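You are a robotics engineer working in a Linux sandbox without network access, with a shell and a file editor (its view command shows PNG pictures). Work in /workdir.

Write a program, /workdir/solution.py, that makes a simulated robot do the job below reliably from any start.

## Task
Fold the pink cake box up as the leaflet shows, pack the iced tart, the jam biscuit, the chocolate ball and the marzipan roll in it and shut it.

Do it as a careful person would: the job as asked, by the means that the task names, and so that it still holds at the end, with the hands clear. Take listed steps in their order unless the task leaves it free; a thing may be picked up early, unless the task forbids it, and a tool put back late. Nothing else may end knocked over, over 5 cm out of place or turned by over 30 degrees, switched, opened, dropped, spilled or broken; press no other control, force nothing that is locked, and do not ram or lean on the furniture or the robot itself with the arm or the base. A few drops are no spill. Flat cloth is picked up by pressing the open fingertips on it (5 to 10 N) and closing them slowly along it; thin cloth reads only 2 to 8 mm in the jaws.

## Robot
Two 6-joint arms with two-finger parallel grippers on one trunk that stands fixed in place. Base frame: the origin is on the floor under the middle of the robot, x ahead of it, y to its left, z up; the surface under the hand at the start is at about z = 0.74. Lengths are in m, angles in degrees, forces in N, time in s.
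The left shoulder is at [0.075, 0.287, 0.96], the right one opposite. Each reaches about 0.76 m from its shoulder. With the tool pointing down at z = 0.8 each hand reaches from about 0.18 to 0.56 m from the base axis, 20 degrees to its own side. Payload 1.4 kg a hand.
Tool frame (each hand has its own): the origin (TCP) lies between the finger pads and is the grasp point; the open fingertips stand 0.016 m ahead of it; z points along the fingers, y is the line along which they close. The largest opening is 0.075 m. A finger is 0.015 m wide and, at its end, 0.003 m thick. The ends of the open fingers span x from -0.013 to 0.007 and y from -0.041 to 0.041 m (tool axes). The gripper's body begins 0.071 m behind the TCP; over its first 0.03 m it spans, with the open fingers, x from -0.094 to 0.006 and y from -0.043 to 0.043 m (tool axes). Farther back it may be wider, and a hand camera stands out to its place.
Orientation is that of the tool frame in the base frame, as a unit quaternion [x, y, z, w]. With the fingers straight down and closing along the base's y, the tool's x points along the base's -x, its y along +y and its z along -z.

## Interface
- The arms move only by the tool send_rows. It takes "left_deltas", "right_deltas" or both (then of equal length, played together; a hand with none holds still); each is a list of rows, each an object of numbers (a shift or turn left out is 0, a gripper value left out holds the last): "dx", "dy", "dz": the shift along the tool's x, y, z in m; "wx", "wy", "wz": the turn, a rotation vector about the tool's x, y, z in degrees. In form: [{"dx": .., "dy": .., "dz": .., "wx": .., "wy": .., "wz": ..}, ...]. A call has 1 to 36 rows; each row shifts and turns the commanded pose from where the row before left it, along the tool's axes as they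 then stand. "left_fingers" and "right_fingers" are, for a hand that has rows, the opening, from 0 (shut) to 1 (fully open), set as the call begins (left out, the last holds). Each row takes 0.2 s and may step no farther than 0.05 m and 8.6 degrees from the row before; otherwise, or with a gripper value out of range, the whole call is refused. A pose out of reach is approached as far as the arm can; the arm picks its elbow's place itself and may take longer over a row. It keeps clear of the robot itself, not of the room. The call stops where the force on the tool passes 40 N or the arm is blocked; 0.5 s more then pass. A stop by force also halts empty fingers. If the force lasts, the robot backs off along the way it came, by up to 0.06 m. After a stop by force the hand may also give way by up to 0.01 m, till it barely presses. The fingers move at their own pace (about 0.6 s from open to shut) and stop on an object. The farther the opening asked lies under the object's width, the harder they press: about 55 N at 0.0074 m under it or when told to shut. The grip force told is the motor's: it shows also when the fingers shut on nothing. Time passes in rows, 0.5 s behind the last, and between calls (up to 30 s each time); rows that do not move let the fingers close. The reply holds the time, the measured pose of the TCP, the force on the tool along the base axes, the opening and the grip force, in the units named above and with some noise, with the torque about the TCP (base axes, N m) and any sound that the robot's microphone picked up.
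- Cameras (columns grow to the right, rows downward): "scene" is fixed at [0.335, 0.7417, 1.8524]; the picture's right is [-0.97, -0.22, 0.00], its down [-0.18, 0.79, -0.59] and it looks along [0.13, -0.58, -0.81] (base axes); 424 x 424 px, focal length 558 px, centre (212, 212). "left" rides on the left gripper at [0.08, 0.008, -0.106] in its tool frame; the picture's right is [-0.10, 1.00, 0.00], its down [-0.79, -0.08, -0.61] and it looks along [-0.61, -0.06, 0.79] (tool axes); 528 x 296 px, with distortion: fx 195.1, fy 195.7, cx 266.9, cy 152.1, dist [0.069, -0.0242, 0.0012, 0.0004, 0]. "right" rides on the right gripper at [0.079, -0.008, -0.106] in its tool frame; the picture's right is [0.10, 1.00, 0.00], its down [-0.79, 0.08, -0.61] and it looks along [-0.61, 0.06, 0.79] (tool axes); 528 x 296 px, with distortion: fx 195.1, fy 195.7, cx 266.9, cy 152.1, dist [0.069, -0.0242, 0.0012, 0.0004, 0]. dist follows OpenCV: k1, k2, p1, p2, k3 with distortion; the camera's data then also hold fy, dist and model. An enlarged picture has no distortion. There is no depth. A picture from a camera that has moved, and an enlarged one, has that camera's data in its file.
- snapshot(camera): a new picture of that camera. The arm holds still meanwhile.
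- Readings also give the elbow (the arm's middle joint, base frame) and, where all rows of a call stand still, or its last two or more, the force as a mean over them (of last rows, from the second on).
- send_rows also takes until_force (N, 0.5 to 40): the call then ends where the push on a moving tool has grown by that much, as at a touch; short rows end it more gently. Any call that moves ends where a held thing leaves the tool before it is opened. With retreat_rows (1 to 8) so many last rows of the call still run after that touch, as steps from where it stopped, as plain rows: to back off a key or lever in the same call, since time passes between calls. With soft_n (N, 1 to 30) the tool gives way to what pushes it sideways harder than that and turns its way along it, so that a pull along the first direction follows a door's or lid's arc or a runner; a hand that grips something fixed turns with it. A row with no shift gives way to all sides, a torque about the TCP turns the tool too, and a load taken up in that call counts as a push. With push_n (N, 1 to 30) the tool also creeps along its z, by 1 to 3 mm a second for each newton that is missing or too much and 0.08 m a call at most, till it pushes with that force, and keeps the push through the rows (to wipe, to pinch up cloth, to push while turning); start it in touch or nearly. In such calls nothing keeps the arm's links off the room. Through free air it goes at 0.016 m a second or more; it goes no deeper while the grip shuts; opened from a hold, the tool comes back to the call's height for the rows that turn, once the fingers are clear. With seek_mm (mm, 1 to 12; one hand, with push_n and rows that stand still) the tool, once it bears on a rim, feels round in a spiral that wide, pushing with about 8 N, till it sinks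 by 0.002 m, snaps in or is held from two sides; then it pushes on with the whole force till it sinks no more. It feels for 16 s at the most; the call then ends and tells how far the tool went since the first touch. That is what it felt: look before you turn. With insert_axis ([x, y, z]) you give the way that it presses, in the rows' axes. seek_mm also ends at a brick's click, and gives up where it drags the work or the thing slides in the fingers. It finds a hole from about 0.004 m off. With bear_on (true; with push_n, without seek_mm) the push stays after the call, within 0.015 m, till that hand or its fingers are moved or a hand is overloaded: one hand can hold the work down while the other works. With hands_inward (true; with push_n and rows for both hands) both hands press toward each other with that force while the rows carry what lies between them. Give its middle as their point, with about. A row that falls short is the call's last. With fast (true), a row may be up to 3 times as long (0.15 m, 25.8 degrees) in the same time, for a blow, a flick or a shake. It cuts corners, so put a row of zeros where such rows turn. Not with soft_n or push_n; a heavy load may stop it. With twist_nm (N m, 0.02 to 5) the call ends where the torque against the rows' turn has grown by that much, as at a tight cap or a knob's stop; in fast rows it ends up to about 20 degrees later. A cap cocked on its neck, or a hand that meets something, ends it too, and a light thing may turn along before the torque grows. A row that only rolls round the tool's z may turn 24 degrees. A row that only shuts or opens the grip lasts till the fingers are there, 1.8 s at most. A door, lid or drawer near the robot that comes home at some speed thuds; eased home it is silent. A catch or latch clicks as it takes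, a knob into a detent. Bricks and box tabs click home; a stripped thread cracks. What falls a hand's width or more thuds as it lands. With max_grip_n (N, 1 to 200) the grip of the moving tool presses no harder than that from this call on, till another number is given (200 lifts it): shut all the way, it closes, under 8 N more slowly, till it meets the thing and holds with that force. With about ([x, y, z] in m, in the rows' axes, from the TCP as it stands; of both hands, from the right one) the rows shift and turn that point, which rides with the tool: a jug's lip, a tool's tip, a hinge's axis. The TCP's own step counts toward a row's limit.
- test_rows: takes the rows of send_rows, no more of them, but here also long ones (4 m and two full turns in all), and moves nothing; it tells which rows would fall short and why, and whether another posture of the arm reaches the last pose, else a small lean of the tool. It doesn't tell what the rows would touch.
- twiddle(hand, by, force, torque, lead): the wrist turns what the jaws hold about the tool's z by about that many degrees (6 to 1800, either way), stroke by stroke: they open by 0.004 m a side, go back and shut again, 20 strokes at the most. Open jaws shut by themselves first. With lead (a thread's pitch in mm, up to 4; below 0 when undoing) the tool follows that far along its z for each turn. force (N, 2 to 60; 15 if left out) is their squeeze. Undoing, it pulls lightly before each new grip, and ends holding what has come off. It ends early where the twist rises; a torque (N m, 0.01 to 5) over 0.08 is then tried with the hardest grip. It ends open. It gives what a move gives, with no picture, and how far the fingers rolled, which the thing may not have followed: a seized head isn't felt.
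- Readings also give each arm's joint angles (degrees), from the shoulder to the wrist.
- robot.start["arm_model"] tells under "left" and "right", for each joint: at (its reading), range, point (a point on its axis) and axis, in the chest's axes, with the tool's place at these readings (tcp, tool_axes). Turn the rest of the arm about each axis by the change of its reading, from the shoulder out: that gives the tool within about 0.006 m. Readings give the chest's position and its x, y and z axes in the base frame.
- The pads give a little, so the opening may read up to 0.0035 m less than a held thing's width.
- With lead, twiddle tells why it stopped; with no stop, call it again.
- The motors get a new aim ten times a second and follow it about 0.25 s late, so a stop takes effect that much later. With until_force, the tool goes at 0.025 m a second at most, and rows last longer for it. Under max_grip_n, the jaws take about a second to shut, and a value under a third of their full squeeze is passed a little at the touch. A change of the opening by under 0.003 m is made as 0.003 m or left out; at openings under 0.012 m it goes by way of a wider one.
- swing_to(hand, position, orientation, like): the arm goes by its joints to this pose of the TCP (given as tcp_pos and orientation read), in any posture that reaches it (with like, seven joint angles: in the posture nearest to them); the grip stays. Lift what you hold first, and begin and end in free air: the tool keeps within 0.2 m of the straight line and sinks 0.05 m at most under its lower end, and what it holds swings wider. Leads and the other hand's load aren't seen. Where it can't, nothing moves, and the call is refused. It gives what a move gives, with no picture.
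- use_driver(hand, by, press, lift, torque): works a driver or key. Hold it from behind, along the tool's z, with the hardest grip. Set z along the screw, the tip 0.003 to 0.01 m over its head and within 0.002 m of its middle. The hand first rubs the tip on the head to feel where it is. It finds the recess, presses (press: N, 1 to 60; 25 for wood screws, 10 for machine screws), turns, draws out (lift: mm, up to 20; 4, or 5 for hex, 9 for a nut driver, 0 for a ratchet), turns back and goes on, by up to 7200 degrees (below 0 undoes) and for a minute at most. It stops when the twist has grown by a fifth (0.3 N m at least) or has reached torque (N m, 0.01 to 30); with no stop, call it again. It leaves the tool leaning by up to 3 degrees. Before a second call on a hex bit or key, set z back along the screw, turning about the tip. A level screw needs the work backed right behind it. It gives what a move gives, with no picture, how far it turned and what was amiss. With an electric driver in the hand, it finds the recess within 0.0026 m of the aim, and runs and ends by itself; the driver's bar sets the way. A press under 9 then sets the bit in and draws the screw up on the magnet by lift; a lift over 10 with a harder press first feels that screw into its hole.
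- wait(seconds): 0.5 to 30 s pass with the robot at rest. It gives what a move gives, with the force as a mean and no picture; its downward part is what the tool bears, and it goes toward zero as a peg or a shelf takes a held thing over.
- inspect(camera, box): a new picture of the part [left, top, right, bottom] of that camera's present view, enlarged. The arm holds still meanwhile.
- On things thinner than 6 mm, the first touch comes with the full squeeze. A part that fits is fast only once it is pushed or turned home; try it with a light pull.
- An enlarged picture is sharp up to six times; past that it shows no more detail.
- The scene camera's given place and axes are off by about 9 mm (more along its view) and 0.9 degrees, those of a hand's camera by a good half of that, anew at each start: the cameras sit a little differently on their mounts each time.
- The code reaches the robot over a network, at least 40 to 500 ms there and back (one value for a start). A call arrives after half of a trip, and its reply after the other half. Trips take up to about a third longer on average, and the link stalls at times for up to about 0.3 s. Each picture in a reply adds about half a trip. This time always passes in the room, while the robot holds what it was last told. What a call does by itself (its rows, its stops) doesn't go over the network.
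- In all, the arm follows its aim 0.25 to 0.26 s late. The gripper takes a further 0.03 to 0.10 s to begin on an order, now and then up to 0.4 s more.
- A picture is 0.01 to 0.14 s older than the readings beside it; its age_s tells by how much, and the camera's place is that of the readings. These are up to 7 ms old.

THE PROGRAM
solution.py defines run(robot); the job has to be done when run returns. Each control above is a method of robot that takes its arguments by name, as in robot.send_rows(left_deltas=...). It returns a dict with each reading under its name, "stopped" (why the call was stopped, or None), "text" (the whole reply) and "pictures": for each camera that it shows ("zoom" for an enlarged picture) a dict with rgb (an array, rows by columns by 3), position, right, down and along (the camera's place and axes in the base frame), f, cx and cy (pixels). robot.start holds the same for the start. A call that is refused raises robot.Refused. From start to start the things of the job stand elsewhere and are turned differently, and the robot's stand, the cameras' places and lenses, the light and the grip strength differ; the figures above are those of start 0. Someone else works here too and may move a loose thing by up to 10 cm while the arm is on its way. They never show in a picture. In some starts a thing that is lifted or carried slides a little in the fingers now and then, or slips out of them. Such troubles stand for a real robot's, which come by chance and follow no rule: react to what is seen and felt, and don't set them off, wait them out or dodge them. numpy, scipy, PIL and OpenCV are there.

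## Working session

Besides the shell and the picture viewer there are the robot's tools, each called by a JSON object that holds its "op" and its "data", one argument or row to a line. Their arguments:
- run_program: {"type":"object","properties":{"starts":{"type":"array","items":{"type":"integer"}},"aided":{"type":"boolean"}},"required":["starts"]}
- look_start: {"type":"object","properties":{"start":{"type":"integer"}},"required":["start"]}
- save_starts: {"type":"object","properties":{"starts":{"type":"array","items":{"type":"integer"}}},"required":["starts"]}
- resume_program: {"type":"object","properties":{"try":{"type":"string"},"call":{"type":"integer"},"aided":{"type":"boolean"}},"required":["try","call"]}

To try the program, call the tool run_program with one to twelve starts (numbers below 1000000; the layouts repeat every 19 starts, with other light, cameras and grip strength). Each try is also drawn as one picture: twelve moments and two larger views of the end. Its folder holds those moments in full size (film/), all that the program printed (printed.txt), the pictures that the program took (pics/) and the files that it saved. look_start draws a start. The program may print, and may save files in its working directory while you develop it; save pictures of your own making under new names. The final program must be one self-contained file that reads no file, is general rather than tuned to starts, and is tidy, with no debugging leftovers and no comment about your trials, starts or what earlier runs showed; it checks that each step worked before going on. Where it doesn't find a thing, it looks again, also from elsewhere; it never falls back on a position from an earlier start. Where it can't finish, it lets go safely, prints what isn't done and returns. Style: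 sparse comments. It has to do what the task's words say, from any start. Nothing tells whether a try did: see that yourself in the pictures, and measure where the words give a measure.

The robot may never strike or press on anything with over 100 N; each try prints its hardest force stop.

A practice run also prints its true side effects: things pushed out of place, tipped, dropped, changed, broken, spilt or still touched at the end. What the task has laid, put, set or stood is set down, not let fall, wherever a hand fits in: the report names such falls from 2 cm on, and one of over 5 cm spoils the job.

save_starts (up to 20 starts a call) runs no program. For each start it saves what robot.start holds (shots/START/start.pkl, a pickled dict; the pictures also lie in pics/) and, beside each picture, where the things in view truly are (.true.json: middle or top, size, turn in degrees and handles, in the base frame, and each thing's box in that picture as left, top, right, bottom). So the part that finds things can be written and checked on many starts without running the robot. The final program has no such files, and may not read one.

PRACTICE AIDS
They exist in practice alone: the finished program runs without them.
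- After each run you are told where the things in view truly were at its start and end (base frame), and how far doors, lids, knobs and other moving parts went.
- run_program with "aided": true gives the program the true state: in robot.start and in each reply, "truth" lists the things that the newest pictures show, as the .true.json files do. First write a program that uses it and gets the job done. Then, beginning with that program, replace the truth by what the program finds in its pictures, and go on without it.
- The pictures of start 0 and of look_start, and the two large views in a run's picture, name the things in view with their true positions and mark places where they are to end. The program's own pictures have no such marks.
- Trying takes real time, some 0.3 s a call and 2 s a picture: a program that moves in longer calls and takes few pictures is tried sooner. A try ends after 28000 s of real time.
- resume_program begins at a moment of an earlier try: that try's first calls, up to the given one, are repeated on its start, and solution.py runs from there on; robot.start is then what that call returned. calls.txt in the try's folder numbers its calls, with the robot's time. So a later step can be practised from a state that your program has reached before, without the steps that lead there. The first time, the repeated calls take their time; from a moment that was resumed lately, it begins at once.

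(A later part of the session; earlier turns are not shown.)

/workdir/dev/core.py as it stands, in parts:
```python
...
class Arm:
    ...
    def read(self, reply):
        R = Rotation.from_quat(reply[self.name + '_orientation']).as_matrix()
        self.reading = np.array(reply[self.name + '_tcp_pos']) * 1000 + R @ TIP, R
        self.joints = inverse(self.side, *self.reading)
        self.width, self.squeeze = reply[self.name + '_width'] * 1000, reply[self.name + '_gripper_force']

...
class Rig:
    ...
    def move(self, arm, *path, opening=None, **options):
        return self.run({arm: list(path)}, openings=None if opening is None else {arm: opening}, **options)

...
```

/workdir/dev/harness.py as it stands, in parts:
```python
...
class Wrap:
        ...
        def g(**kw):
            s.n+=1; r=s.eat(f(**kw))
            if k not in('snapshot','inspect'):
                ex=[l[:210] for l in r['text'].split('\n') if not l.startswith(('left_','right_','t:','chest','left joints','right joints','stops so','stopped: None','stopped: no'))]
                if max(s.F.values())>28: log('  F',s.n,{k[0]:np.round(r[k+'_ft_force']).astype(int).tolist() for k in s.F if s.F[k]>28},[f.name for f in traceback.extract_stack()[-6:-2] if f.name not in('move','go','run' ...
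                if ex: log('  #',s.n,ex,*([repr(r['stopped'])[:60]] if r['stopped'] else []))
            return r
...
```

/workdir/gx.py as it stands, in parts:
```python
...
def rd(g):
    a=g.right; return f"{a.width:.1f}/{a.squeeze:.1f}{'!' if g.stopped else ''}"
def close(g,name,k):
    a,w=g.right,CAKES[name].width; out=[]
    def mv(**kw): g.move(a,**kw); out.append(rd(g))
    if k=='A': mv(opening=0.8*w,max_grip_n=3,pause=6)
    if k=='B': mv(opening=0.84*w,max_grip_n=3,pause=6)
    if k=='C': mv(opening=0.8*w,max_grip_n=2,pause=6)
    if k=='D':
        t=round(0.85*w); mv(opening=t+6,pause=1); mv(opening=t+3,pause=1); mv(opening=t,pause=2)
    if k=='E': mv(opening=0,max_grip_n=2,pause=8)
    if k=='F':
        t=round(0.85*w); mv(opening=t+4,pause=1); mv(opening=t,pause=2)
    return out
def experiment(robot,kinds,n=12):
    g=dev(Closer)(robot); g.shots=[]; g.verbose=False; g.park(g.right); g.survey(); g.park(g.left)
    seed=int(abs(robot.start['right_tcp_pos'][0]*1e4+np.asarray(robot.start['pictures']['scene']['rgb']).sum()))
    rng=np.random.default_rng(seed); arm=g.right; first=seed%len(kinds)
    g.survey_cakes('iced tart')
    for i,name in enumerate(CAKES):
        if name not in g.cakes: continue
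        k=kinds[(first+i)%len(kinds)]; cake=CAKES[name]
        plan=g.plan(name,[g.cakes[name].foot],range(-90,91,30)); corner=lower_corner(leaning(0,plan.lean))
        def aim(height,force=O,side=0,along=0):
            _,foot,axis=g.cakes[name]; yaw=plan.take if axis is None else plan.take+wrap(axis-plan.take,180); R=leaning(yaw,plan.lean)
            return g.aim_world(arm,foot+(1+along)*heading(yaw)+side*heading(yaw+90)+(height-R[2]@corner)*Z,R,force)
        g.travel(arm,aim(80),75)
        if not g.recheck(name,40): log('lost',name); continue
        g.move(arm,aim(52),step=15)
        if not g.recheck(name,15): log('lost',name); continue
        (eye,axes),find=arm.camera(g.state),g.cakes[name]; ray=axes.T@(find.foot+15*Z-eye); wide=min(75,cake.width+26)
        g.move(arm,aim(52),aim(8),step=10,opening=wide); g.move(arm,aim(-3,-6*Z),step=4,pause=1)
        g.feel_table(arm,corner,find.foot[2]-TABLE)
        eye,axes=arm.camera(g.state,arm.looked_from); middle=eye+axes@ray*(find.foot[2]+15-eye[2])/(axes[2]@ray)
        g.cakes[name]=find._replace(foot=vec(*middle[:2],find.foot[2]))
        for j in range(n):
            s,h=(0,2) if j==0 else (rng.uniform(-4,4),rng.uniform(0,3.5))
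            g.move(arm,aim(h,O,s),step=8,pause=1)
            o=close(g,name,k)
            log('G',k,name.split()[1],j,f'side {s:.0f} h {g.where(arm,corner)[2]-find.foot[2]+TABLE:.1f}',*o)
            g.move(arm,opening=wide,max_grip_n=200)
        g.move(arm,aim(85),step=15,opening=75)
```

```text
truly, at the start (base frame, m): pink cake box middle [0.306, 0.146, 0.741], turned -55.0 degrees; iced tart middle [0.321, -0.196, 0.756], turned -14.0 degrees; pink cake box inside top [0.309, 0.148, 0.742], turned -55.0 degrees; jam biscuit middle [0.414, -0.219, 0.756], turned -14.0 degrees; chocolate ball middle [0.292, -0.313, 0.759], turned -14.0 degrees; marzipan roll middle [0.386, -0.336, 0.756], turned -8.0 degrees; pink cake box right front ear middle [0.302, 0.005, 0.741], turned to -0.0 degrees (shut 90.0, open 0.0); pink cake box front wall middle [0.237, 0.098, 0.741], turned to 0.0 degrees (shut 90.0, open 0.0); pink cake box right outer wall middle [0.372, 0.049, 0.741], turned to -0.0 degrees (shut 90.0, open 0.0); pink cake box right wall top middle [0.388, 0.026, 0.741], turned to 0.0 degrees (shut 90.0, open 0.0); pink cake box right inner wall middle [0.404, 0.003, 0.741], turned to 0.0 degrees (shut 90.0, open 0.0); cake sheet middle [0.353, -0.266, 0.744], turned -14.0 degrees; pink cake box right back ear middle [0.439, 0.099, 0.741], turned to 0.0 degrees (shut 90.0, open 0.0); pink cake box back wall middle [0.376, 0.194, 0.741], turned to -0.0 degrees (shut 90.0, open 0.0); pink cake box left front ear middle [0.173, 0.192, 0.741], turned to -0.0 degrees (shut 90.0, open 0.0); pink cake box left outer wall middle [0.239, 0.242, 0.741], turned to -0.0 degrees (shut 90.0, open 0.0)
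truly, at the end (base frame, m): pink cake box middle [0.306, 0.146, 0.741], turned -55.0 degrees; iced tart middle [0.334, -0.192, 0.756], turned -9.0 degrees; pink cake box inside top [0.309, 0.148, 0.742], turned -55.0 degrees; jam biscuit middle [0.421, -0.224, 0.756], turned -15.0 degrees; chocolate ball middle [0.308, -0.308, 0.759], turned -21.0 degrees; marzipan roll middle [0.401, -0.328, 0.757], turned -7.0 degrees; cake sheet middle [0.366, -0.261, 0.744], turned -14.0 degrees; pink cake box left lid wing middle [0.388, 0.326, 0.741], turned to 0.0 degrees (shut 90.0, open 0.0); pink cake box left back ear middle [0.309, 0.287, 0.741], turned to 0.0 degrees (shut 90.0, open 0.0); pink cake box left inner wall middle [0.208, 0.288, 0.741], turned to 0.0 degrees (shut 90.0, open 0.0); pink cake box left wall top middle [0.223, 0.265, 0.741], turned to 0.0 degrees (shut 90.0, open 0.0); pink cake box left outer wall middle [0.239, 0.242, 0.741], turned to -0.0 degrees (shut 90.0, open 0.0); pink cake box lid middle [0.444, 0.241, 0.741], turned to -0.0 degrees (shut 90.0, open 0.0); pink cake box right inner wall middle [0.404, 0.003, 0.741], turned to 0.0 degrees (shut 90.0, open 0.0); pink cake box tuck flap middle [0.51, 0.286, 0.741], turned to -0.0 degrees (shut 90.0, open 0.0); pink cake box back wall middle [0.376, 0.194, 0.741], turned to -0.0 degrees (shut 90.0, open 0.0)
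truly, parts that move: pink cake box right front ear turns from 90 (shut) to 0 (open) degrees: -0 at the start, -0 to -0 on the way, -0 at the end; pink cake box front wall turns from 90 (shut) to 0 (open) degrees: 0 at the start, 0 to 0 on the way, 0 at the end; pink cake box right outer wall turns from 90 (shut) to 0 (open) degrees: -0 at the start, -0 to -0 on the way, -0 at the end; pink cake box right wall top turns from 90 (shut) to 0 (open) degrees: 0 at the start, 0 to 0 on the way, 0 at the end; pink cake box right inner wall turns from 90 (shut) to 0 (open) degrees: 0 at the start, 0 to 0 on the way, 0 at the end; pink cake box right back ear turns from 90 (shut) to 0 (open) degrees: 0 at the start, 0 to 0 on the way, 0 at the end; pink cake box back wall turns from 90 (shut) to 0 (open) degrees: -0 at the start, -0 to -0 on the way, -0 at the end; pink cake box left front ear turns from 90 (shut) to 0 (open) degrees: -0 at the start, -0 to -0 on the way, -0 at the end

start 73407: the program ran to its end; ended at 412 s after 203 calls; force stops 0; side effects: cakebox cave broken; cakebox roll broken; picture: runs/132_start73407/film.png
truly, at the start (base frame, m): pink cake box middle [0.304, 0.107, 0.741], turned -93.0 degrees; iced tart middle [0.414, -0.267, 0.756], turned 144.0 degrees; pink cake box inside top [0.308, 0.107, 0.742], turned -93.0 degrees; jam biscuit middle [0.336, -0.211, 0.756], turned 144.0 degrees; chocolate ball middle [0.484, -0.17, 0.759], turned 144.0 degrees; marzipan roll middle [0.406, -0.114, 0.756], turned 150.0 degrees; pink cake box right outer wall middle [0.298, -0.009, 0.741], turned to -0.0 degrees (shut 90.0, open 0.0); pink cake box right front ear middle [0.216, -0.002, 0.741], turned to -0.0 degrees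 (shut 90.0, open 0.0); pink cake box right wall top middle [0.297, -0.038, 0.741], turned to 0.0 degrees (shut 90.0, open 0.0); cake sheet middle [0.41, -0.191, 0.744], turned 144.0 degrees; pink cake box front wall middle [0.22, 0.112, 0.741], turned to 0.0 degrees (shut 90.0, open 0.0); pink cake box right inner wall middle [0.296, -0.066, 0.741], turned to 0.0 degrees (shut 90.0, open 0.0); pink cake box right back ear middle [0.381, -0.01, 0.741], turned to 0.0 degrees (shut 90.0, open 0.0); pink cake box back wall middle [0.388, 0.103, 0.741], turned to -0.0 degrees (shut 90.0, open 0.0); pink cake box left front ear middle [0.227, 0.225, 0.741], turned to -0.0 degrees (shut 90.0, open 0.0); pink cake box left outer wall middle [0.31, 0.224, 0.741], turned to -0.0 degrees (shut 90.0, open 0.0)
truly, at the end (base frame, m): pink cake box middle [0.304, 0.107, 0.741], turned -93.0 degrees; iced tart middle [0.42, -0.268, 0.756], turned 139.0 degrees; pink cake box inside top [0.308, 0.107, 0.742], turned -93.0 degrees; jam biscuit middle [0.335, -0.21, 0.756], turned 146.0 degrees; chocolate ball middle [0.49, -0.168, 0.759], turned 148.0 degrees; marzipan roll middle [0.409, -0.114, 0.754], turned 148.0 degrees; cake sheet middle [0.415, -0.189, 0.744], turned 145.0 degrees; pink cake box right back ear middle [0.381, -0.01, 0.741], turned to 0.0 degrees (shut 90.0, open 0.0); pink cake box right inner wall middle [0.296, -0.066, 0.741], turned to 0.0 degrees (shut 90.0, open 0.0); pink cake box right lid wing middle [0.469, -0.002, 0.741], turned to 0.0 degrees (shut 90.0, open 0.0); pink cake box right wall top middle [0.297, -0.038, 0.741], turned to 0.0 degrees (shut 90.0, open 0.0); pink cake box right outer wall middle [0.298, -0.009, 0.741], turned to -0.0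 degrees (shut 90.0, open 0.0); pink cake box back wall middle [0.388, 0.103, 0.741], turned to -0.0 degrees (shut 90.0, open 0.0); pink cake box lid middle [0.472, 0.099, 0.741], turned to -0.0 degrees (shut 90.0, open 0.0); pink cake box right front ear middle [0.216, -0.002, 0.741], turned to -0.0 degrees (shut 90.0, open 0.0); pink cake box tuck flap middle [0.552, 0.095, 0.741], turned to -0.0 degrees (shut 90.0, open 0.0)
truly, parts that move: pink cake box right outer wall turns from 90 (shut) to 0 (open) degrees: -0 at the start, -0 to -0 on the way, -0 at the end; pink cake box right front ear turns from 90 (shut) to 0 (open) degrees: -0 at the start, -0 to -0 on the way, -0 at the end; pink cake box right wall top turns from 90 (shut) to 0 (open) degrees: 0 at the start, 0 to 0 on the way, 0 at the end; pink cake box front wall turns from 90 (shut) to 0 (open) degrees: 0 at the start, 0 to 0 on the way, 0 at the end; pink cake box right inner wall turns from 90 (shut) to 0 (open) degrees: 0 at the start, 0 to 0 on the way, 0 at the end; pink cake box right back ear turns from 90 (shut) to 0 (open) degrees: 0 at the start, 0 to 0 on the way, 0 at the end; pink cake box back wall turns from 90 (shut) to 0 (open) degrees: -0 at the start, -0 to -0 on the way, -0 at the end; pink cake box left front ear turns from 90 (shut) to 0 (open) degrees: -0 at the start, -0 to -0 on the way, -0 at the end

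start 73609: the program ran to its end; ended at 271 s after 166 calls; force stops 0; side effects: cakebox tart broken; picture: runs/132_start73609/film.png
truly, at the start (base frame, m): pink cake box middle [0.323, 0.16, 0.741], turned -58.0 degrees; iced tart middle [0.476, -0.259, 0.756], turned 148.0 degrees; pink cake box inside top [0.326, 0.162, 0.742], turned -58.0 degrees; jam biscuit middle [0.394, -0.209, 0.756], turned 148.0 degrees; chocolate ball middle [0.539, -0.158, 0.759], turned 148.0 degrees; marzipan roll middle [0.458, -0.107, 0.756], turned 154.0 degrees; pink cake box front wall middle [0.251, 0.116, 0.741], turned to 0.0 degrees (shut 90.0, open 0.0); pink cake box right outer wall middle [0.384, 0.061, 0.741], turned to -0.0 degrees (shut 90.0, open 0.0); pink cake box right front ear middle [0.312, 0.02, 0.741], turned to -0.0 degrees (shut 90.0, open 0.0); pink cake box right wall top middle [0.399, 0.036, 0.741], turned to 0.0 degrees (shut 90.0, open 0.0); pink cake box back wall middle [0.395, 0.205, 0.741], turned to -0.0 degrees (shut 90.0, open 0.0); pink cake box right back ear middle [0.453, 0.107, 0.741], turned to 0.0 degrees (shut 90.0, open 0.0); pink cake box right inner wall middle [0.414, 0.013, 0.741], turned to 0.0 degrees (shut 90.0, open 0.0); pink cake box left outer wall middle [0.261, 0.26, 0.741], turned to -0.0 degrees (shut 90.0, open 0.0); pink cake box left front ear middle [0.192, 0.214, 0.741], turned to -0.0 degrees (shut 90.0, open 0.0); pink cake box left wall top middle [0.247, 0.284, 0.741], turned to 0.0 degrees (shut 90.0, open 0.0)
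truly, at the end (base frame, m): pink cake box middle [0.323, 0.16, 0.741], turned -58.0 degrees; iced tart middle [0.477, -0.259, 0.756], turned 147.0 degrees; pink cake box inside top [0.326, 0.162, 0.742], turned -58.0 degrees; jam biscuit middle [0.417, -0.23, 0.756], turned 149.0 degrees; chocolate ball middle [0.542, -0.159, 0.759], turned 150.0 degrees; marzipan roll middle [0.455, -0.104, 0.756], turned 151.0 degrees; cake sheet middle [0.47, -0.183, 0.744], turned 148.0 degrees; pink cake box right inner wall middle [0.414, 0.013, 0.741], turned to 0.0 degrees (shut 90.0, open 0.0); pink cake box right wall top middle [0.399, 0.036, 0.741], turned to 0.0 degrees (shut 90.0, open 0.0); pink cake box right outer wall middle [0.384, 0.061, 0.741], turned to -0.0 degrees (shut 90.0, open 0.0); pink cake box right front ear middle [0.312, 0.02, 0.741], turned to -0.0 degrees (shut 90.0, open 0.0); pink cake box right back ear middle [0.453, 0.107, 0.741], turned to 0.0 degrees (shut 90.0, open 0.0); pink cake box left back ear middle [0.334, 0.301, 0.741], turned to 0.0 degrees (shut 90.0, open 0.0); pink cake box left inner wall middle [0.232, 0.308, 0.741], turned to 0.0 degrees (shut 90.0, open 0.0); pink cake box left lid wing middle [0.414, 0.336, 0.741], turned to 0.0 degrees (shut 90.0, open 0.0); pink cake box left wall top middle [0.247, 0.284, 0.741], turned to 0.0 degrees (shut 90.0, open 0.0)
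truly, parts that move: pink cake box front wall turns from 90 (shut) to 0 (open) degrees: 0 at the start, 0 to 0 on the way, 0 at the end; pink cake box right outer wall turns from 90 (shut) to 0 (open) degrees: -0 at the start, -0 to -0 on the way, -0 at the end; pink cake box right front ear turns from 90 (shut) to 0 (open) degrees: -0 at the start, -0 to -0 on the way, -0 at the end; pink cake box right wall top turns from 90 (shut) to 0 (open) degrees: 0 at the start, 0 to 0 on the way, 0 at the end; pink cake box back wall turns from 90 (shut) to 0 (open) degrees: -0 at the start, -0 to -0 on the way, -0 at the end; pink cake box right back ear turns from 90 (shut) to 0 (open) degrees: 0 at the start, 0 to 0 on the way, 0 at the end; pink cake box right inner wall turns from 90 (shut) to 0 (open) degrees: 0 at the start, 0 to 0 on the way, 0 at the end; pink cake box left outer wall turns from 90 (shut) to 0 (open) degrees: -0 at the start, -0 to -0 on the way, -0 at the end

start 73811: the program ran to its end; ended at 332 s after 203 calls; force stops 0; side effects: cakebox tart broken; cakebox ball broken; picture: runs/132_start73811/film.png
truly, at the start (base frame, m): pink cake box middle [0.35, 0.167, 0.741], turned -110.0 degrees; iced tart middle [0.341, -0.169, 0.756], turned -36.0 degrees; pink cake box inside top [0.354, 0.166, 0.742], turned -110.0 degrees; jam biscuit middle [0.419, -0.226, 0.756], turned -36.0 degrees; chocolate ball middle [0.271, -0.266, 0.759], turned -36.0 degrees; marzipan roll middle [0.348, -0.323, 0.756], turned -30.0 degrees; pink cake box right outer wall middle [0.311, 0.057, 0.741], turned to -0.0 degrees (shut 90.0, open 0.0); pink cake box right wall top middle [0.302, 0.03, 0.741], turned to 0.0 degrees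 (shut 90.0, open 0.0); pink cake box right inner wall middle [0.292, 0.004, 0.741], turned to 0.0 degrees (shut 90.0, open 0.0); pink cake box right back ear middle [0.39, 0.032, 0.741], turned to 0.0 degrees (shut 90.0, open 0.0); pink cake box right front ear middle [0.234, 0.087, 0.741], turned to -0.0 degrees (shut 90.0, open 0.0); pink cake box back wall middle [0.43, 0.139, 0.741], turned to -0.0 degrees (shut 90.0, open 0.0); pink cake box front wall middle [0.271, 0.195, 0.741], turned to 0.0 degrees (shut 90.0, open 0.0); pink cake box right lid wing middle [0.477, 0.014, 0.741], turned to 0.0 degrees (shut 90.0, open 0.0); pink cake box lid middle [0.509, 0.111, 0.741], turned to -0.0 degrees (shut 90.0, open 0.0); cake sheet middle [0.345, -0.246, 0.744], turned -36.0 degrees
truly, at the end (base frame, m): pink cake box middle [0.35, 0.167, 0.741], turned -110.0 degrees; iced tart middle [0.357, -0.162, 0.756], turned -32.0 degrees; pink cake box inside top [0.354, 0.166, 0.742], turned -110.0 degrees; jam biscuit middle [0.427, -0.223, 0.756], turned -40.0 degrees; chocolate ball middle [0.284, -0.26, 0.759], turned -42.0 degrees; marzipan roll middle [0.366, -0.32, 0.756], turned -31.0 degrees; cake sheet middle [0.358, -0.238, 0.744], turned -36.0 degrees; pink cake box left front ear middle [0.311, 0.302, 0.741], turned to -0.0 degrees (shut 90.0, open 0.0); pink cake box left inner wall middle [0.409, 0.33, 0.741], turned to 0.0 degrees (shut 90.0, open 0.0); pink cake box left wall top middle [0.399, 0.304, 0.741], turned to 0.0 degrees (shut 90.0, open 0.0); pink cake box left outer wall middle [0.39, 0.277, 0.741], turned to -0.0 degrees (shut 90.0, open 0.0); pink cake box right inner wall middle [0.292, 0.004, 0.741], turned to 0.0 degrees (shut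 90.0, open 0.0); pink cake box front wall middle [0.271, 0.195, 0.741], turned to 0.0 degrees (shut 90.0, open 0.0); pink cake box left back ear middle [0.467, 0.247, 0.741], turned to 0.0 degrees (shut 90.0, open 0.0); pink cake box right back ear middle [0.39, 0.032, 0.741], turned to 0.0 degrees (shut 90.0, open 0.0); pink cake box right lid wing middle [0.477, 0.014, 0.741], turned to 0.0 degrees (shut 90.0, open 0.0)
truly, parts that move: pink cake box right outer wall turns from 90 (shut) to 0 (open) degrees: -0 at the start, -0 to -0 on the way, -0 at the end; pink cake box right wall top turns from 90 (shut) to 0 (open) degrees: 0 at the start, 0 to 0 on the way, 0 at the end; pink cake box right inner wall turns from 90 (shut) to 0 (open) degrees: 0 at the start, 0 to 0 on the way, 0 at the end; pink cake box right back ear turns from 90 (shut) to 0 (open) degrees: 0 at the start, 0 to 0 on the way, 0 at the end; pink cake box right front ear turns from 90 (shut) to 0 (open) degrees: -0 at the start, -0 to -0 on the way, -0 at the end; pink cake box back wall turns from 90 (shut) to 0 (open) degrees: -0 at the start, -0 to -0 on the way, -0 at the end; pink cake box front wall turns from 90 (shut) to 0 (open) degrees: 0 at the start, 0 to 0 on the way, 0 at the end; pink cake box right lid wing turns from 90 (shut) to 0 (open) degrees: 0 at the start, 0 to 0 on the way, 0 at the end
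```

```bash
cd /workdir; cat > gsum.py <<'E'
import glob,sys,re
rows={}
for f in sorted(glob.glob(f'runs/{sys.argv[1]}_start*/log.txt')):
    s=f.split('start')[1][:5]
    for l in open(f):
        p=l.split()
        if p and p[0]=='G': rows.setdefault((p[1],p[2],s),[]).append(p[-1])
        elif p and p[0]=='lost': print(s,l.strip())
for k in sorted(rows): print(*k,' '.join(rows[k]))
E
python3 gsum.py 132
```

```text
72851 lost jam biscuit
72851 lost marzipan roll
73104 lost marzipan roll
73609 lost jam biscuit
A ball 70671 35.0/2.5 35.0/3.3 36.6/2.1 34.7/4.0 36.3/2.4 35.0/3.4 35.0/3.2 35.0/3.2 35.0/3.2 36.6/2.0 34.7/4.2 34.7/4.0
A ball 72441 34.9/3.4 36.7/2.1 36.4/2.2 35.3/3.5 34.9/3.0 34.6/3.6 34.6/3.7 36.0/2.0 34.9/3.4 34.9/3.3 34.9/2.3 34.9/3.8
A ball 73104 36.3/2.6 34.3/3.7 34.7/3.9 34.7/3.3 34.7/3.1 34.7/2.8 33.9/3.8 34.7/3.5 34.3/3.9 34.3/4.2 35.1/2.9 34.7/3.0
A biscuit 72970 40.6/2.6 42.1/1.5 41.0/2.7 40.6/3.3 40.6/2.4 40.6/3.0 42.1/1.5 41.0/2.8 38.6/5.5! 40.6/3.4 41.0/2.6 41.0/2.9
A biscuit 73003 40.6/2.4 40.6/2.5 40.6/3.0 40.6/2.9 42.1/1.8 41.0/2.7 41.0/3.1 40.2/3.7 40.2/3.5 41.3/2.4 40.2/3.0 41.0/2.2
A roll 73811 21.2/5.0 22.9/2.3 21.2/5.4 21.5/5.6 21.5/5.1 23.2/2.6 21.2/5.3 21.5/4.5 21.5/4.9 20.9/6.4 22.9/2.8 21.2/5.7
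A tart 72851 42.4/5.9! 46.2/2.3 42.6/5.9! 47.3/2.4 46.8/2.4 44.1/4.3 44.3/4.2 45.4/2.8 44.1/3.9 44.1/4.2 43.5/4.5 43.5/6.8
A tart 73205 47.1/2.4 47.7/2.0 46.5/2.6 46.5/2.5 47.4/2.2 45.3/12.4 47.4/2.4 42.9/5.4! 47.7/1.8 46.5/3.2 47.7/2.1 46.5/2.7
A tart 73306 47.4/2.0 46.6/2.4 46.2/2.4 47.4/2.1 47.4/2.0 46.2/2.6 47.0/1.6 47.4/2.1 46.2/3.0 47.7/2.5 46.2/2.4 47.0/2.6
A tart 73407 47.0/2.5 46.6/2.1 47.4/2.1 47.4/2.1 47.0/2.8 47.7/1.6 46.2/2.8 47.4/1.4 46.2/2.3 47.4/2.0 46.2/2.3 44.0/4.6
A tart 73508 47.7/2.3 46.5/2.3 46.5/2.9 47.6/2.5 47.2/2.1 47.6/2.7 46.4/2.4 47.5/2.6 47.2/2.4 47.5/2.2 47.5/2.0 47.1/2.9
B ball 72970 36.3/2.0 35.1/3.1! 34.7/3.2! 34.3/4.0! 33.9/6.4! 35.5/0.7 35.5/0.6 34.3/1.3 35.5/0.1! 34.7/0.7 34.7/0.0 34.7/0.4
B ball 73003 34.3/3.5! 34.3/3.9! 35.1/2.8! 34.3/4.1! 35.1/2.9! 35.1/4.0! 35.1/3.0! 34.3/4.2! 35.1/3.5! 34.7/3.3! 34.3/4.4! 35.1/3.3!
B ball 73609 34.2/3.8! 34.5/3.5! 34.7/3.5! 36.2/2.4 35.0/3.4! 34.9/3.2! 34.8/3.3! 36.4/3.0 35.1/3.0! 35.0/3.1! 36.5/2.5 36.1/2.2
B biscuit 73205 41.1/2.5 41.1/2.0 41.1/3.3 40.8/2.6 39.0/3.8! 40.8/2.6 40.8/2.7 40.8/3.2 40.8/3.4! 40.8/2.9 40.8/3.1 40.8/3.5
B biscuit 73306 41.4/2.4 40.3/3.3! 40.3/3.4! 41.1/2.4 40.3/3.1! 41.1/2.6 40.7/3.2 40.7/2.6 40.7/2.9! 41.8/2.1 38.9/3.8! 40.7/3.0
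B biscuit 73407 41.4/2.2 42.2/1.6 41.1/14.6! 40.3/0.6! 40.7/0.6 40.0/1.2! 40.0/0.8! 40.3/0.4! 38.1/2.8! 40.0/0.8! 40.3/1.2! 40.3/0.9!
B biscuit 73508 41.6/2.7 42.2/1.5 41.1/2.8 41.1/3.3 40.9/3.3 42.4/1.3 41.2/2.5 41.0/3.2 40.9/4.4! 40.8/2.3 40.6/3.4 42.2/2.4
B roll 70671 22.4/3.6 20.8/5.5! 22.4/3.2 14.9/14.4! 20.5/0.1 20.5/0.0 21.5/0.1 20.5/0.7 20.8/0.5 21.8/0.1 21.8/0.0 21.8/0.0
B roll 72441 21.2/5.5! 21.2/5.5! 21.2/3.6! 23.0/2.4 23.0/2.3 22.7/2.2 20.9/5.5! 21.2/4.8! 21.2/4.9! 23.0/1.7 22.7/2.2 22.7/3.2
B tart 73811 47.6/2.5 46.7/2.7 46.7/2.8 46.4/2.9 46.4/2.8 46.4/2.5 45.2/0.0! 44.7/2.2! 45.5/1.6! 44.1/2.8! 44.4/1.5! 44.4/2.2!
C ball 72851 36.5/2.2 35.3/3.1 37.6/1.3 34.0/3.7! 32.5/4.3! 34.2/2.8 33.0/3.9! 33.0/4.5! 34.9/3.0 33.8/3.2 33.8/3.4 32.8/5.9!
C ball 73205 37.2/1.9 36.6/2.0 36.3/2.4 36.9/1.4 36.3/2.3 33.6/4.7! 36.3/2.3 34.2/4.4 34.5/4.1 33.9/0.1! 33.3/0.7 34.5/0.0
C ball 73306 37.4/1.8 36.6/2.0 36.3/3.0 36.6/1.7 36.3/2.2 36.6/2.2 36.3/2.4 36.6/1.6 36.3/2.1 36.6/1.2 33.3/5.8! 35.2/2.9
C ball 73407 34.0/3.9 36.6/1.8 36.3/2.3 34.0/4.8 34.0/4.5 36.3/1.4 33.7/4.8! 33.7/4.4! 34.0/4.3 34.0/4.4! 36.3/2.4 35.2/3.4
C ball 73508 35.1/4.0 33.9/2.9! 34.7/3.5 34.6/3.6 34.6/3.5 34.5/3.4 34.4/2.8 35.0/2.7 34.7/3.4 34.5/3.0 34.3/2.9 33.2/5.1!
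C biscuit 73811 41.5/2.3 42.0/1.6 40.9/2.6 40.9/3.1 42.3/2.2 40.3/3.3 40.9/3.4 42.3/2.2 41.2/3.4 42.6/2.0 38.9/4.1 39.4/3.8
C roll 72970 21.8/4.3 21.5/3.8 21.5/5.0 21.5/4.6 23.8/1.5 21.8/3.6 21.8/4.1 24.2/1.6 21.8/4.4 24.2/1.1 21.8/4.6 20.7/5.8!
C roll 73003 21.8/4.3 24.2/1.1 21.1/4.6 21.5/5.0 21.5/4.4 21.5/4.9 21.5/4.6 23.8/1.6 21.8/3.9 24.2/1.1 22.6/2.7 24.2/1.3
C roll 73609 21.2/5.3 22.8/2.2 20.4/6.4! 22.8/1.3 20.8/4.5! 20.9/4.4! 22.4/3.0 21.3/4.0 22.8/2.8 22.4/2.5 22.8/2.3 20.8/4.7!
C tart 70671 47.5/1.9 48.8/1.8 46.9/2.4 47.5/2.1 47.5/2.1 48.8/1.5 46.9/2.5 46.5/2.8 47.5/2.7 47.5/1.9 47.5/2.1 47.2/2.3
C tart 72441 46.4/2.5 46.1/3.1 49.3/1.9 46.4/3.1 46.8/2.0 46.4/3.2 46.4/3.0 46.1/3.2 45.7/3.4 49.3/1.4 46.4/2.8 46.8/2.9
C tart 73104 47.6/2.3 47.6/2.1 47.6/2.2 47.6/2.2 46.4/2.6 46.4/2.6 47.6/2.2 47.6/1.9 46.4/3.0 47.6/1.8 47.6/1.9 47.6/1.6
D ball 73811 35.4/2.6! 35.7/3.2! 35.4/3.4! 35.4/3.4 35.4/2.6! 35.1/3.5 34.8/3.1 35.1/2.4! 36.0/2.0! 36.5/0.1 37.1/0.0 36.0/0.8
D biscuit 70671 40.9/3.2! 40.6/2.9! 40.6/3.3! 41.6/0.0! 39.9/1.4! 40.9/0.8! 41.3/1.0 40.9/0.0! 40.9/0.9! 41.3/0.9! 41.3/0.3 39.6/2.3!
D biscuit 72441 40.7/2.8! 40.7/3.7! 40.7/3.4! 40.7/3.7! 40.7/3.7! 41.4/3.2 40.7/2.8! 41.0/3.5! 41.0/2.7! 41.0/3.4! 41.0/3.3! 41.0/2.8!
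D biscuit 73104 41.0/2.5! 40.6/2.7! 40.6/2.8! 40.6/2.4! 41.0/3.0! 40.6/2.7! 40.6/2.7! 40.6/3.6 40.2/3.3 41.0/3.0 40.6/2.7! 40.6/3.0
D roll 73205 22.5/0.1 22.5/0.1 22.5/0.1 22.5/0.0 22.5/0.0 22.5/0.2 22.5/0.4 22.5/0.2 22.5/0.0 22.5/0.1 22.5/0.1 22.5/0.1
D roll 73306 21.8/4.2! 21.8/4.3 21.5/4.4! 22.2/4.0! 20.0/7.6! 21.5/3.6! 21.1/3.4 21.1/4.6 21.8/2.7! 21.5/3.4 22.2/0.1 22.2/0.1
D roll 73407 21.8/0.4 22.2/0.1 22.2/0.7 22.2/0.6 22.9/0.3 21.8/0.0 21.8/0.1 21.8/0.0 21.8/0.1 21.8/0.0 21.8/0.0 20.7/4.8
D roll 73508 20.3/2.4 20.3/2.6 20.4/2.7 20.4/2.1 23.2/0.1 21.7/0.0 21.7/0.0 21.7/0.0 21.7/0.1 21.7/0.0 21.7/0.1 21.7/0.1
D tart 72970 45.2/4.5 45.6/3.5! 44.5/4.0 45.6/3.0! 45.6/3.0! 45.6/3.3! 45.6/3.1 45.6/3.0! 45.6/3.2! 45.6/3.4! 45.6/2.8! 45.6/3.0!
D tart 73003 44.9/3.8 42.5/8.8 46.0/1.8 45.6/0.6 46.4/10.9 46.4/1.0! 42.5/29.9 45.6/0.4 46.0/1.2! 45.6/1.4 40.6/20.0 45.6/0.7
D tart 73609 44.8/3.6! 45.3/3.5! 43.7/4.4 45.5/3.2! 45.5/2.9! 44.7/4.0! 45.6/2.8! 45.5/3.3! 45.4/3.0! 44.5/3.6! 38.4/11.8 46.0/1.6!
```

```bash
cd /workdir; python3 - <<'E'
s=open('gx.py').read()
s=s.replace("""    if k=='F':""","""    if k=='G': mv(opening=0,max_grip_n=3,pause=8)
    if k=='H': mv(opening=0,max_grip_n=2.5,pause=8)
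    if k=='F':""")
s=s.replace("rng.uniform(-4,4),rng.uniform(0,3.5)","rng.uniform(-3,3),rng.uniform(1.5,4)")
s=s.replace("""            log('G',k""","""            if j%3==0:
                g.move(arm,aim(30,O,s),step=12,pause=4); o[-1]+='>'+rd(g); g.move(arm,aim(h,O,s),step=8)
            log('G',k""")
open('gx.py','w').write(s)
E
cat > solution.py <<'E'
import sys; sys.path.insert(0,'/workdir'); from gx import *
@guard
def run(robot): experiment(robot,'EGH',13)
E
```

```text
(no output)
```

{"op": "run_program", "data": {
  "starts": [73104,73508,70671,72851,72970,72441,73003,73205,73306,73811],
  "aided": true
}}

```text
start 73104: the program ran to its end; ended at 412 s after 177 calls; force stops 0; side effects: cakebox tart broken; cakebox ball broken; cakebox sheet was pushed out of place; picture: runs/133_start73104/film.png
truly, at the start (base frame, m): pink cake box middle [0.336, 0.183, 0.741], turned -122.0 degrees; iced tart middle [0.547, -0.304, 0.756], turned -168.0 degrees; pink cake box inside top [0.339, 0.181, 0.742], turned -122.0 degrees; jam biscuit middle [0.453, -0.323, 0.756], turned -168.0 degrees; chocolate ball middle [0.522, -0.186, 0.759], turned -168.0 degrees; marzipan roll middle [0.428, -0.206, 0.756], turned -162.0 degrees; pink cake box right outer wall middle [0.274, 0.084, 0.741], turned to -0.0 degrees (shut 90.0, open 0.0); pink cake box right wall top middle [0.259, 0.06, 0.741], turned to 0.0 degrees (shut 90.0, open 0.0); pink cake box right inner wall middle [0.244, 0.036, 0.741], turned to 0.0 degrees (shut 90.0, open 0.0); pink cake box right front ear middle [0.205, 0.13, 0.741], turned to -0.0 degrees (shut 90.0, open 0.0); pink cake box right back ear middle [0.346, 0.042, 0.741], turned to 0.0 degrees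 (shut 90.0, open 0.0); pink cake box front wall middle [0.264, 0.228, 0.741], turned to 0.0 degrees (shut 90.0, open 0.0); cake sheet middle [0.487, -0.255, 0.744], turned -168.0 degrees; pink cake box back wall middle [0.407, 0.138, 0.741], turned to -0.0 degrees (shut 90.0, open 0.0); pink cake box right lid wing middle [0.426, 0.007, 0.741], turned to 0.0 degrees (shut 90.0, open 0.0); pink cake box lid middle [0.478, 0.094, 0.741], turned to -0.0 degrees (shut 90.0, open 0.0)
truly, at the end (base frame, m): pink cake box middle [0.336, 0.183, 0.741], turned -122.0 degrees; iced tart middle [0.559, -0.354, 0.756], turned -170.0 degrees; pink cake box inside top [0.339, 0.181, 0.742], turned -122.0 degrees; jam biscuit middle [0.465, -0.378, 0.756], turned -175.0 degrees; chocolate ball middle [0.536, -0.225, 0.759], turned -171.0 degrees; marzipan roll middle [0.453, -0.267, 0.756], turned -165.0 degrees; cake sheet middle [0.512, -0.326, 0.744], turned -171.0 degrees; pink cake box right lid wing middle [0.426, 0.007, 0.741], turned to 0.0 degrees (shut 90.0, open 0.0); pink cake box left front ear middle [0.326, 0.324, 0.741], turned to -0.0 degrees (shut 90.0, open 0.0); pink cake box right back ear middle [0.346, 0.042, 0.741], turned to 0.0 degrees (shut 90.0, open 0.0); pink cake box left inner wall middle [0.427, 0.33, 0.741], turned to 0.0 degrees (shut 90.0, open 0.0); pink cake box left wall top middle [0.413, 0.306, 0.741], turned to 0.0 degrees (shut 90.0, open 0.0); pink cake box tuck flap middle [0.546, 0.052, 0.741], turned to -0.0 degrees (shut 90.0, open 0.0); pink cake box left outer wall middle [0.398, 0.282, 0.741], turned to -0.0 degrees (shut 90.0, open 0.0); pink cake box lid middle [0.478, 0.094, 0.741], turned to -0.0 degrees (shut 90.0, open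 0.0); pink cake box front wall middle [0.264, 0.228, 0.741], turned to 0.0 degrees (shut 90.0, open 0.0)
truly, parts that move: pink cake box right outer wall turns from 90 (shut) to 0 (open) degrees: -0 at the start, -0 to -0 on the way, -0 at the end; pink cake box right wall top turns from 90 (shut) to 0 (open) degrees: 0 at the start, 0 to 0 on the way, 0 at the end; pink cake box right inner wall turns from 90 (shut) to 0 (open) degrees: 0 at the start, 0 to 0 on the way, 0 at the end; pink cake box right front ear turns from 90 (shut) to 0 (open) degrees: -0 at the start, -0 to -0 on the way, -0 at the end; pink cake box right back ear turns from 90 (shut) to 0 (open) degrees: 0 at the start, 0 to 0 on the way, 0 at the end; pink cake box front wall turns from 90 (shut) to 0 (open) degrees: 0 at the start, 0 to 0 on the way, 0 at the end; pink cake box back wall turns from 90 (shut) to 0 (open) degrees: -0 at the start, -0 to -0 on the way, -0 at the end; pink cake box right lid wing turns from 90 (shut) to 0 (open) degrees: 0 at the start, 0 to 0 on the way, 0 at the end

start 73508: the program ran to its end; ended at 498 s after 233 calls; force stops 0; side effects: none; picture: runs/133_start73508/film.png
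truly, at the start (base frame, m): pink cake box middle [0.458, 0.169, 0.741], turned -88.0 degrees; iced tart middle [0.51, -0.221, 0.756], turned 95.0 degrees; pink cake box inside top [0.462, 0.169, 0.742], turned -88.0 degrees; jam biscuit middle [0.501, -0.125, 0.756], turned 95.0 degrees; chocolate ball middle [0.629, -0.209, 0.759], turned 95.0 degrees; marzipan roll middle [0.62, -0.114, 0.756], turned 101.0 degrees; pink cake box right front ear middle [0.378, 0.053, 0.741], turned to -0.0 degrees (shut 90.0, open 0.0); pink cake box front wall middle [0.374, 0.167, 0.741], turned to 0.0 degrees (shut 90.0, open 0.0); pink cake box right outer wall middle [0.461, 0.052, 0.741], turned to -0.0 degrees (shut 90.0, open 0.0); pink cake box left front ear middle [0.372, 0.281, 0.741], turned to -0.0 degrees (shut 90.0, open 0.0); pink cake box right wall top middle [0.462, 0.024, 0.741], turned to 0.0 degrees (shut 90.0, open 0.0); pink cake box right inner wall middle [0.463, -0.004, 0.741], turned to 0.0 degrees (shut 90.0, open 0.0); pink cake box left outer wall middle [0.455, 0.286, 0.741], turned to -0.0 degrees (shut 90.0, open 0.0); pink cake box right back ear middle [0.544, 0.057, 0.741], turned to 0.0 degrees (shut 90.0, open 0.0); pink cake box left wall top middle [0.454, 0.314, 0.741], turned to 0.0 degrees (shut 90.0, open 0.0); pink cake box back wall middle [0.543, 0.171, 0.741], turned to -0.0 degrees (shut 90.0, open 0.0)
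truly, at the end (base frame, m): pink cake box middle [0.458, 0.169, 0.741], turned -88.0 degrees; iced tart middle [0.503, -0.221, 0.756], turned 93.0 degrees; pink cake box inside top [0.462, 0.169, 0.742], turned -88.0 degrees; jam biscuit middle [0.5, -0.131, 0.756], turned 102.0 degrees; chocolate ball middle [0.627, -0.213, 0.759], turned 87.0 degrees; marzipan roll middle [0.612, -0.12, 0.756], turned 100.0 degrees; cake sheet middle [0.566, -0.172, 0.744], turned 94.0 degrees; pink cake box right inner wall middle [0.463, -0.004, 0.741], turned to 0.0 degrees (shut 90.0, open 0.0); pink cake box right back ear middle [0.544, 0.057, 0.741], turned to 0.0 degrees (shut 90.0, open 0.0); pink cake box right lid wing middle [0.631, 0.072, 0.741], turned to 0.0 degrees (shut 90.0, open 0.0); pink cake box right wall top middle [0.462, 0.024, 0.741], turned to 0.0 degrees (shut 90.0, open 0.0); pink cake box right outer wall middle [0.461, 0.052, 0.741], turned to -0.0 degrees (shut 90.0, open 0.0); cake box leaflet middle [0.869, 0.031, 0.873], turned -105.0 degrees; pink cake box left front ear middle [0.372, 0.281, 0.741], turned to -0.0 degrees (shut 90.0, open 0.0); pink cake box left inner wall middle [0.453, 0.342, 0.741], turned to 0.0 degrees (shut 90.0, open 0.0); pink cake box right front ear middle [0.378, 0.053, 0.741], turned to -0.0 degrees (shut 90.0, open 0.0)
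truly, parts that move: pink cake box right front ear turns from 90 (shut) to 0 (open) degrees: -0 at the start, -0 to -0 on the way, -0 at the end; pink cake box front wall turns from 90 (shut) to 0 (open) degrees: 0 at the start, 0 to 0 on the way, 0 at the end; pink cake box right outer wall turns from 90 (shut) to 0 (open) degrees: -0 at the start, -0 to -0 on the way, -0 at the end; pink cake box left front ear turns from 90 (shut) to 0 (open) degrees: -0 at the start, -0 to -0 on the way, -0 at the end; pink cake box right wall top turns from 90 (shut) to 0 (open) degrees: 0 at the start, 0 to 0 on the way, 0 at the end; pink cake box right inner wall turns from 90 (shut) to 0 (open) degrees: 0 at the start, 0 to 0 on the way, 0 at the end; pink cake box left outer wall turns from 90 (shut) to 0 (open) degrees: -0 at the start, -0 to -0 on the way, -0 at the end; pink cake box right back ear turns from 90 (shut) to 0 (open) degrees: 0 at the start, 0 to 0 on the way, 0 at the end

start 70671: the program ran to its end; ended at 388 s after 177 calls; force stops 0; side effects: cakebox sheet was pushed out of place; picture: runs/133_start70671/film.png
truly, at the start (base frame, m): pink cake box middle [0.304, 0.107, 0.741], turned -93.0 degrees; iced tart middle [0.414, -0.267, 0.756], turned 144.0 degrees; pink cake box inside top [0.308, 0.107, 0.742], turned -93.0 degrees; jam biscuit middle [0.336, -0.211, 0.756], turned 144.0 degrees; chocolate ball middle [0.484, -0.17, 0.759], turned 144.0 degrees; marzipan roll middle [0.406, -0.114, 0.756], turned 150.0 degrees; cake sheet middle [0.41, -0.191, 0.744], turned 144.0 degrees; pink cake box right inner wall middle [0.296, -0.066, 0.741], turned to 0.0 degrees (shut 90.0, open 0.0); pink cake box front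 wall middle [0.22, 0.112, 0.741], turned to 0.0 degrees (shut 90.0, open 0.0); pink cake box right front ear middle [0.216, -0.002, 0.741], turned to -0.0 degrees (shut 90.0, open 0.0); pink cake box right outer wall middle [0.298, -0.009, 0.741], turned to -0.0 degrees (shut 90.0, open 0.0); pink cake box right wall top middle [0.297, -0.038, 0.741], turned to 0.0 degrees (shut 90.0, open 0.0); pink cake box right back ear middle [0.381, -0.01, 0.741], turned to 0.0 degrees (shut 90.0, open 0.0); pink cake box back wall middle [0.388, 0.103, 0.741], turned to -0.0 degrees (shut 90.0, open 0.0); pink cake box left front ear middle [0.227, 0.225, 0.741], turned to -0.0 degrees (shut 90.0, open 0.0); pink cake box left outer wall middle [0.31, 0.224, 0.741], turned to -0.0 degrees (shut 90.0, open 0.0)
truly, at the end (base frame, m): pink cake box middle [0.299, 0.121, 0.741], turned -91.0 degrees; iced tart middle [0.432, -0.24, 0.756], turned 155.0 degrees; pink cake box inside top [0.303, 0.121, 0.742], turned -91.0 degrees; jam biscuit middle [0.354, -0.181, 0.756], turned 149.0 degrees; chocolate ball middle [0.514, -0.147, 0.759], turned 148.0 degrees; marzipan roll middle [0.432, -0.072, 0.756], turned 156.0 degrees; cake sheet middle [0.442, -0.148, 0.744], turned 150.0 degrees; pink cake box right back ear middle [0.381, 0.007, 0.741], turned to 0.0 degrees (shut 90.0, open 0.0); pink cake box right inner wall middle [0.298, -0.052, 0.741], turned to -0.0 degrees (shut 90.0, open 0.0); pink cake box right wall top middle [0.298, -0.024, 0.741], turned to -0.0 degrees (shut 90.0, open 0.0); pink cake box right lid wing middle [0.468, 0.018, 0.741], turned to -0.0 degrees (shut 90.0, open 0.0); pink cake box right outer wall middle [0.298, 0.004, 0.741], turned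 to 0.0 degrees (shut 90.0, open 0.0); pink cake box right front ear middle [0.215, 0.008, 0.741], turned to 0.0 degrees (shut 90.0, open 0.0); pink cake box back wall middle [0.384, 0.121, 0.741], turned to -0.0 degrees (shut 90.0, open 0.0); pink cake box lid middle [0.467, 0.12, 0.741], turned to 0.0 degrees (shut 90.0, open 0.0); pink cake box tuck flap middle [0.547, 0.119, 0.741], turned to 0.0 degrees (shut 90.0, open 0.0)
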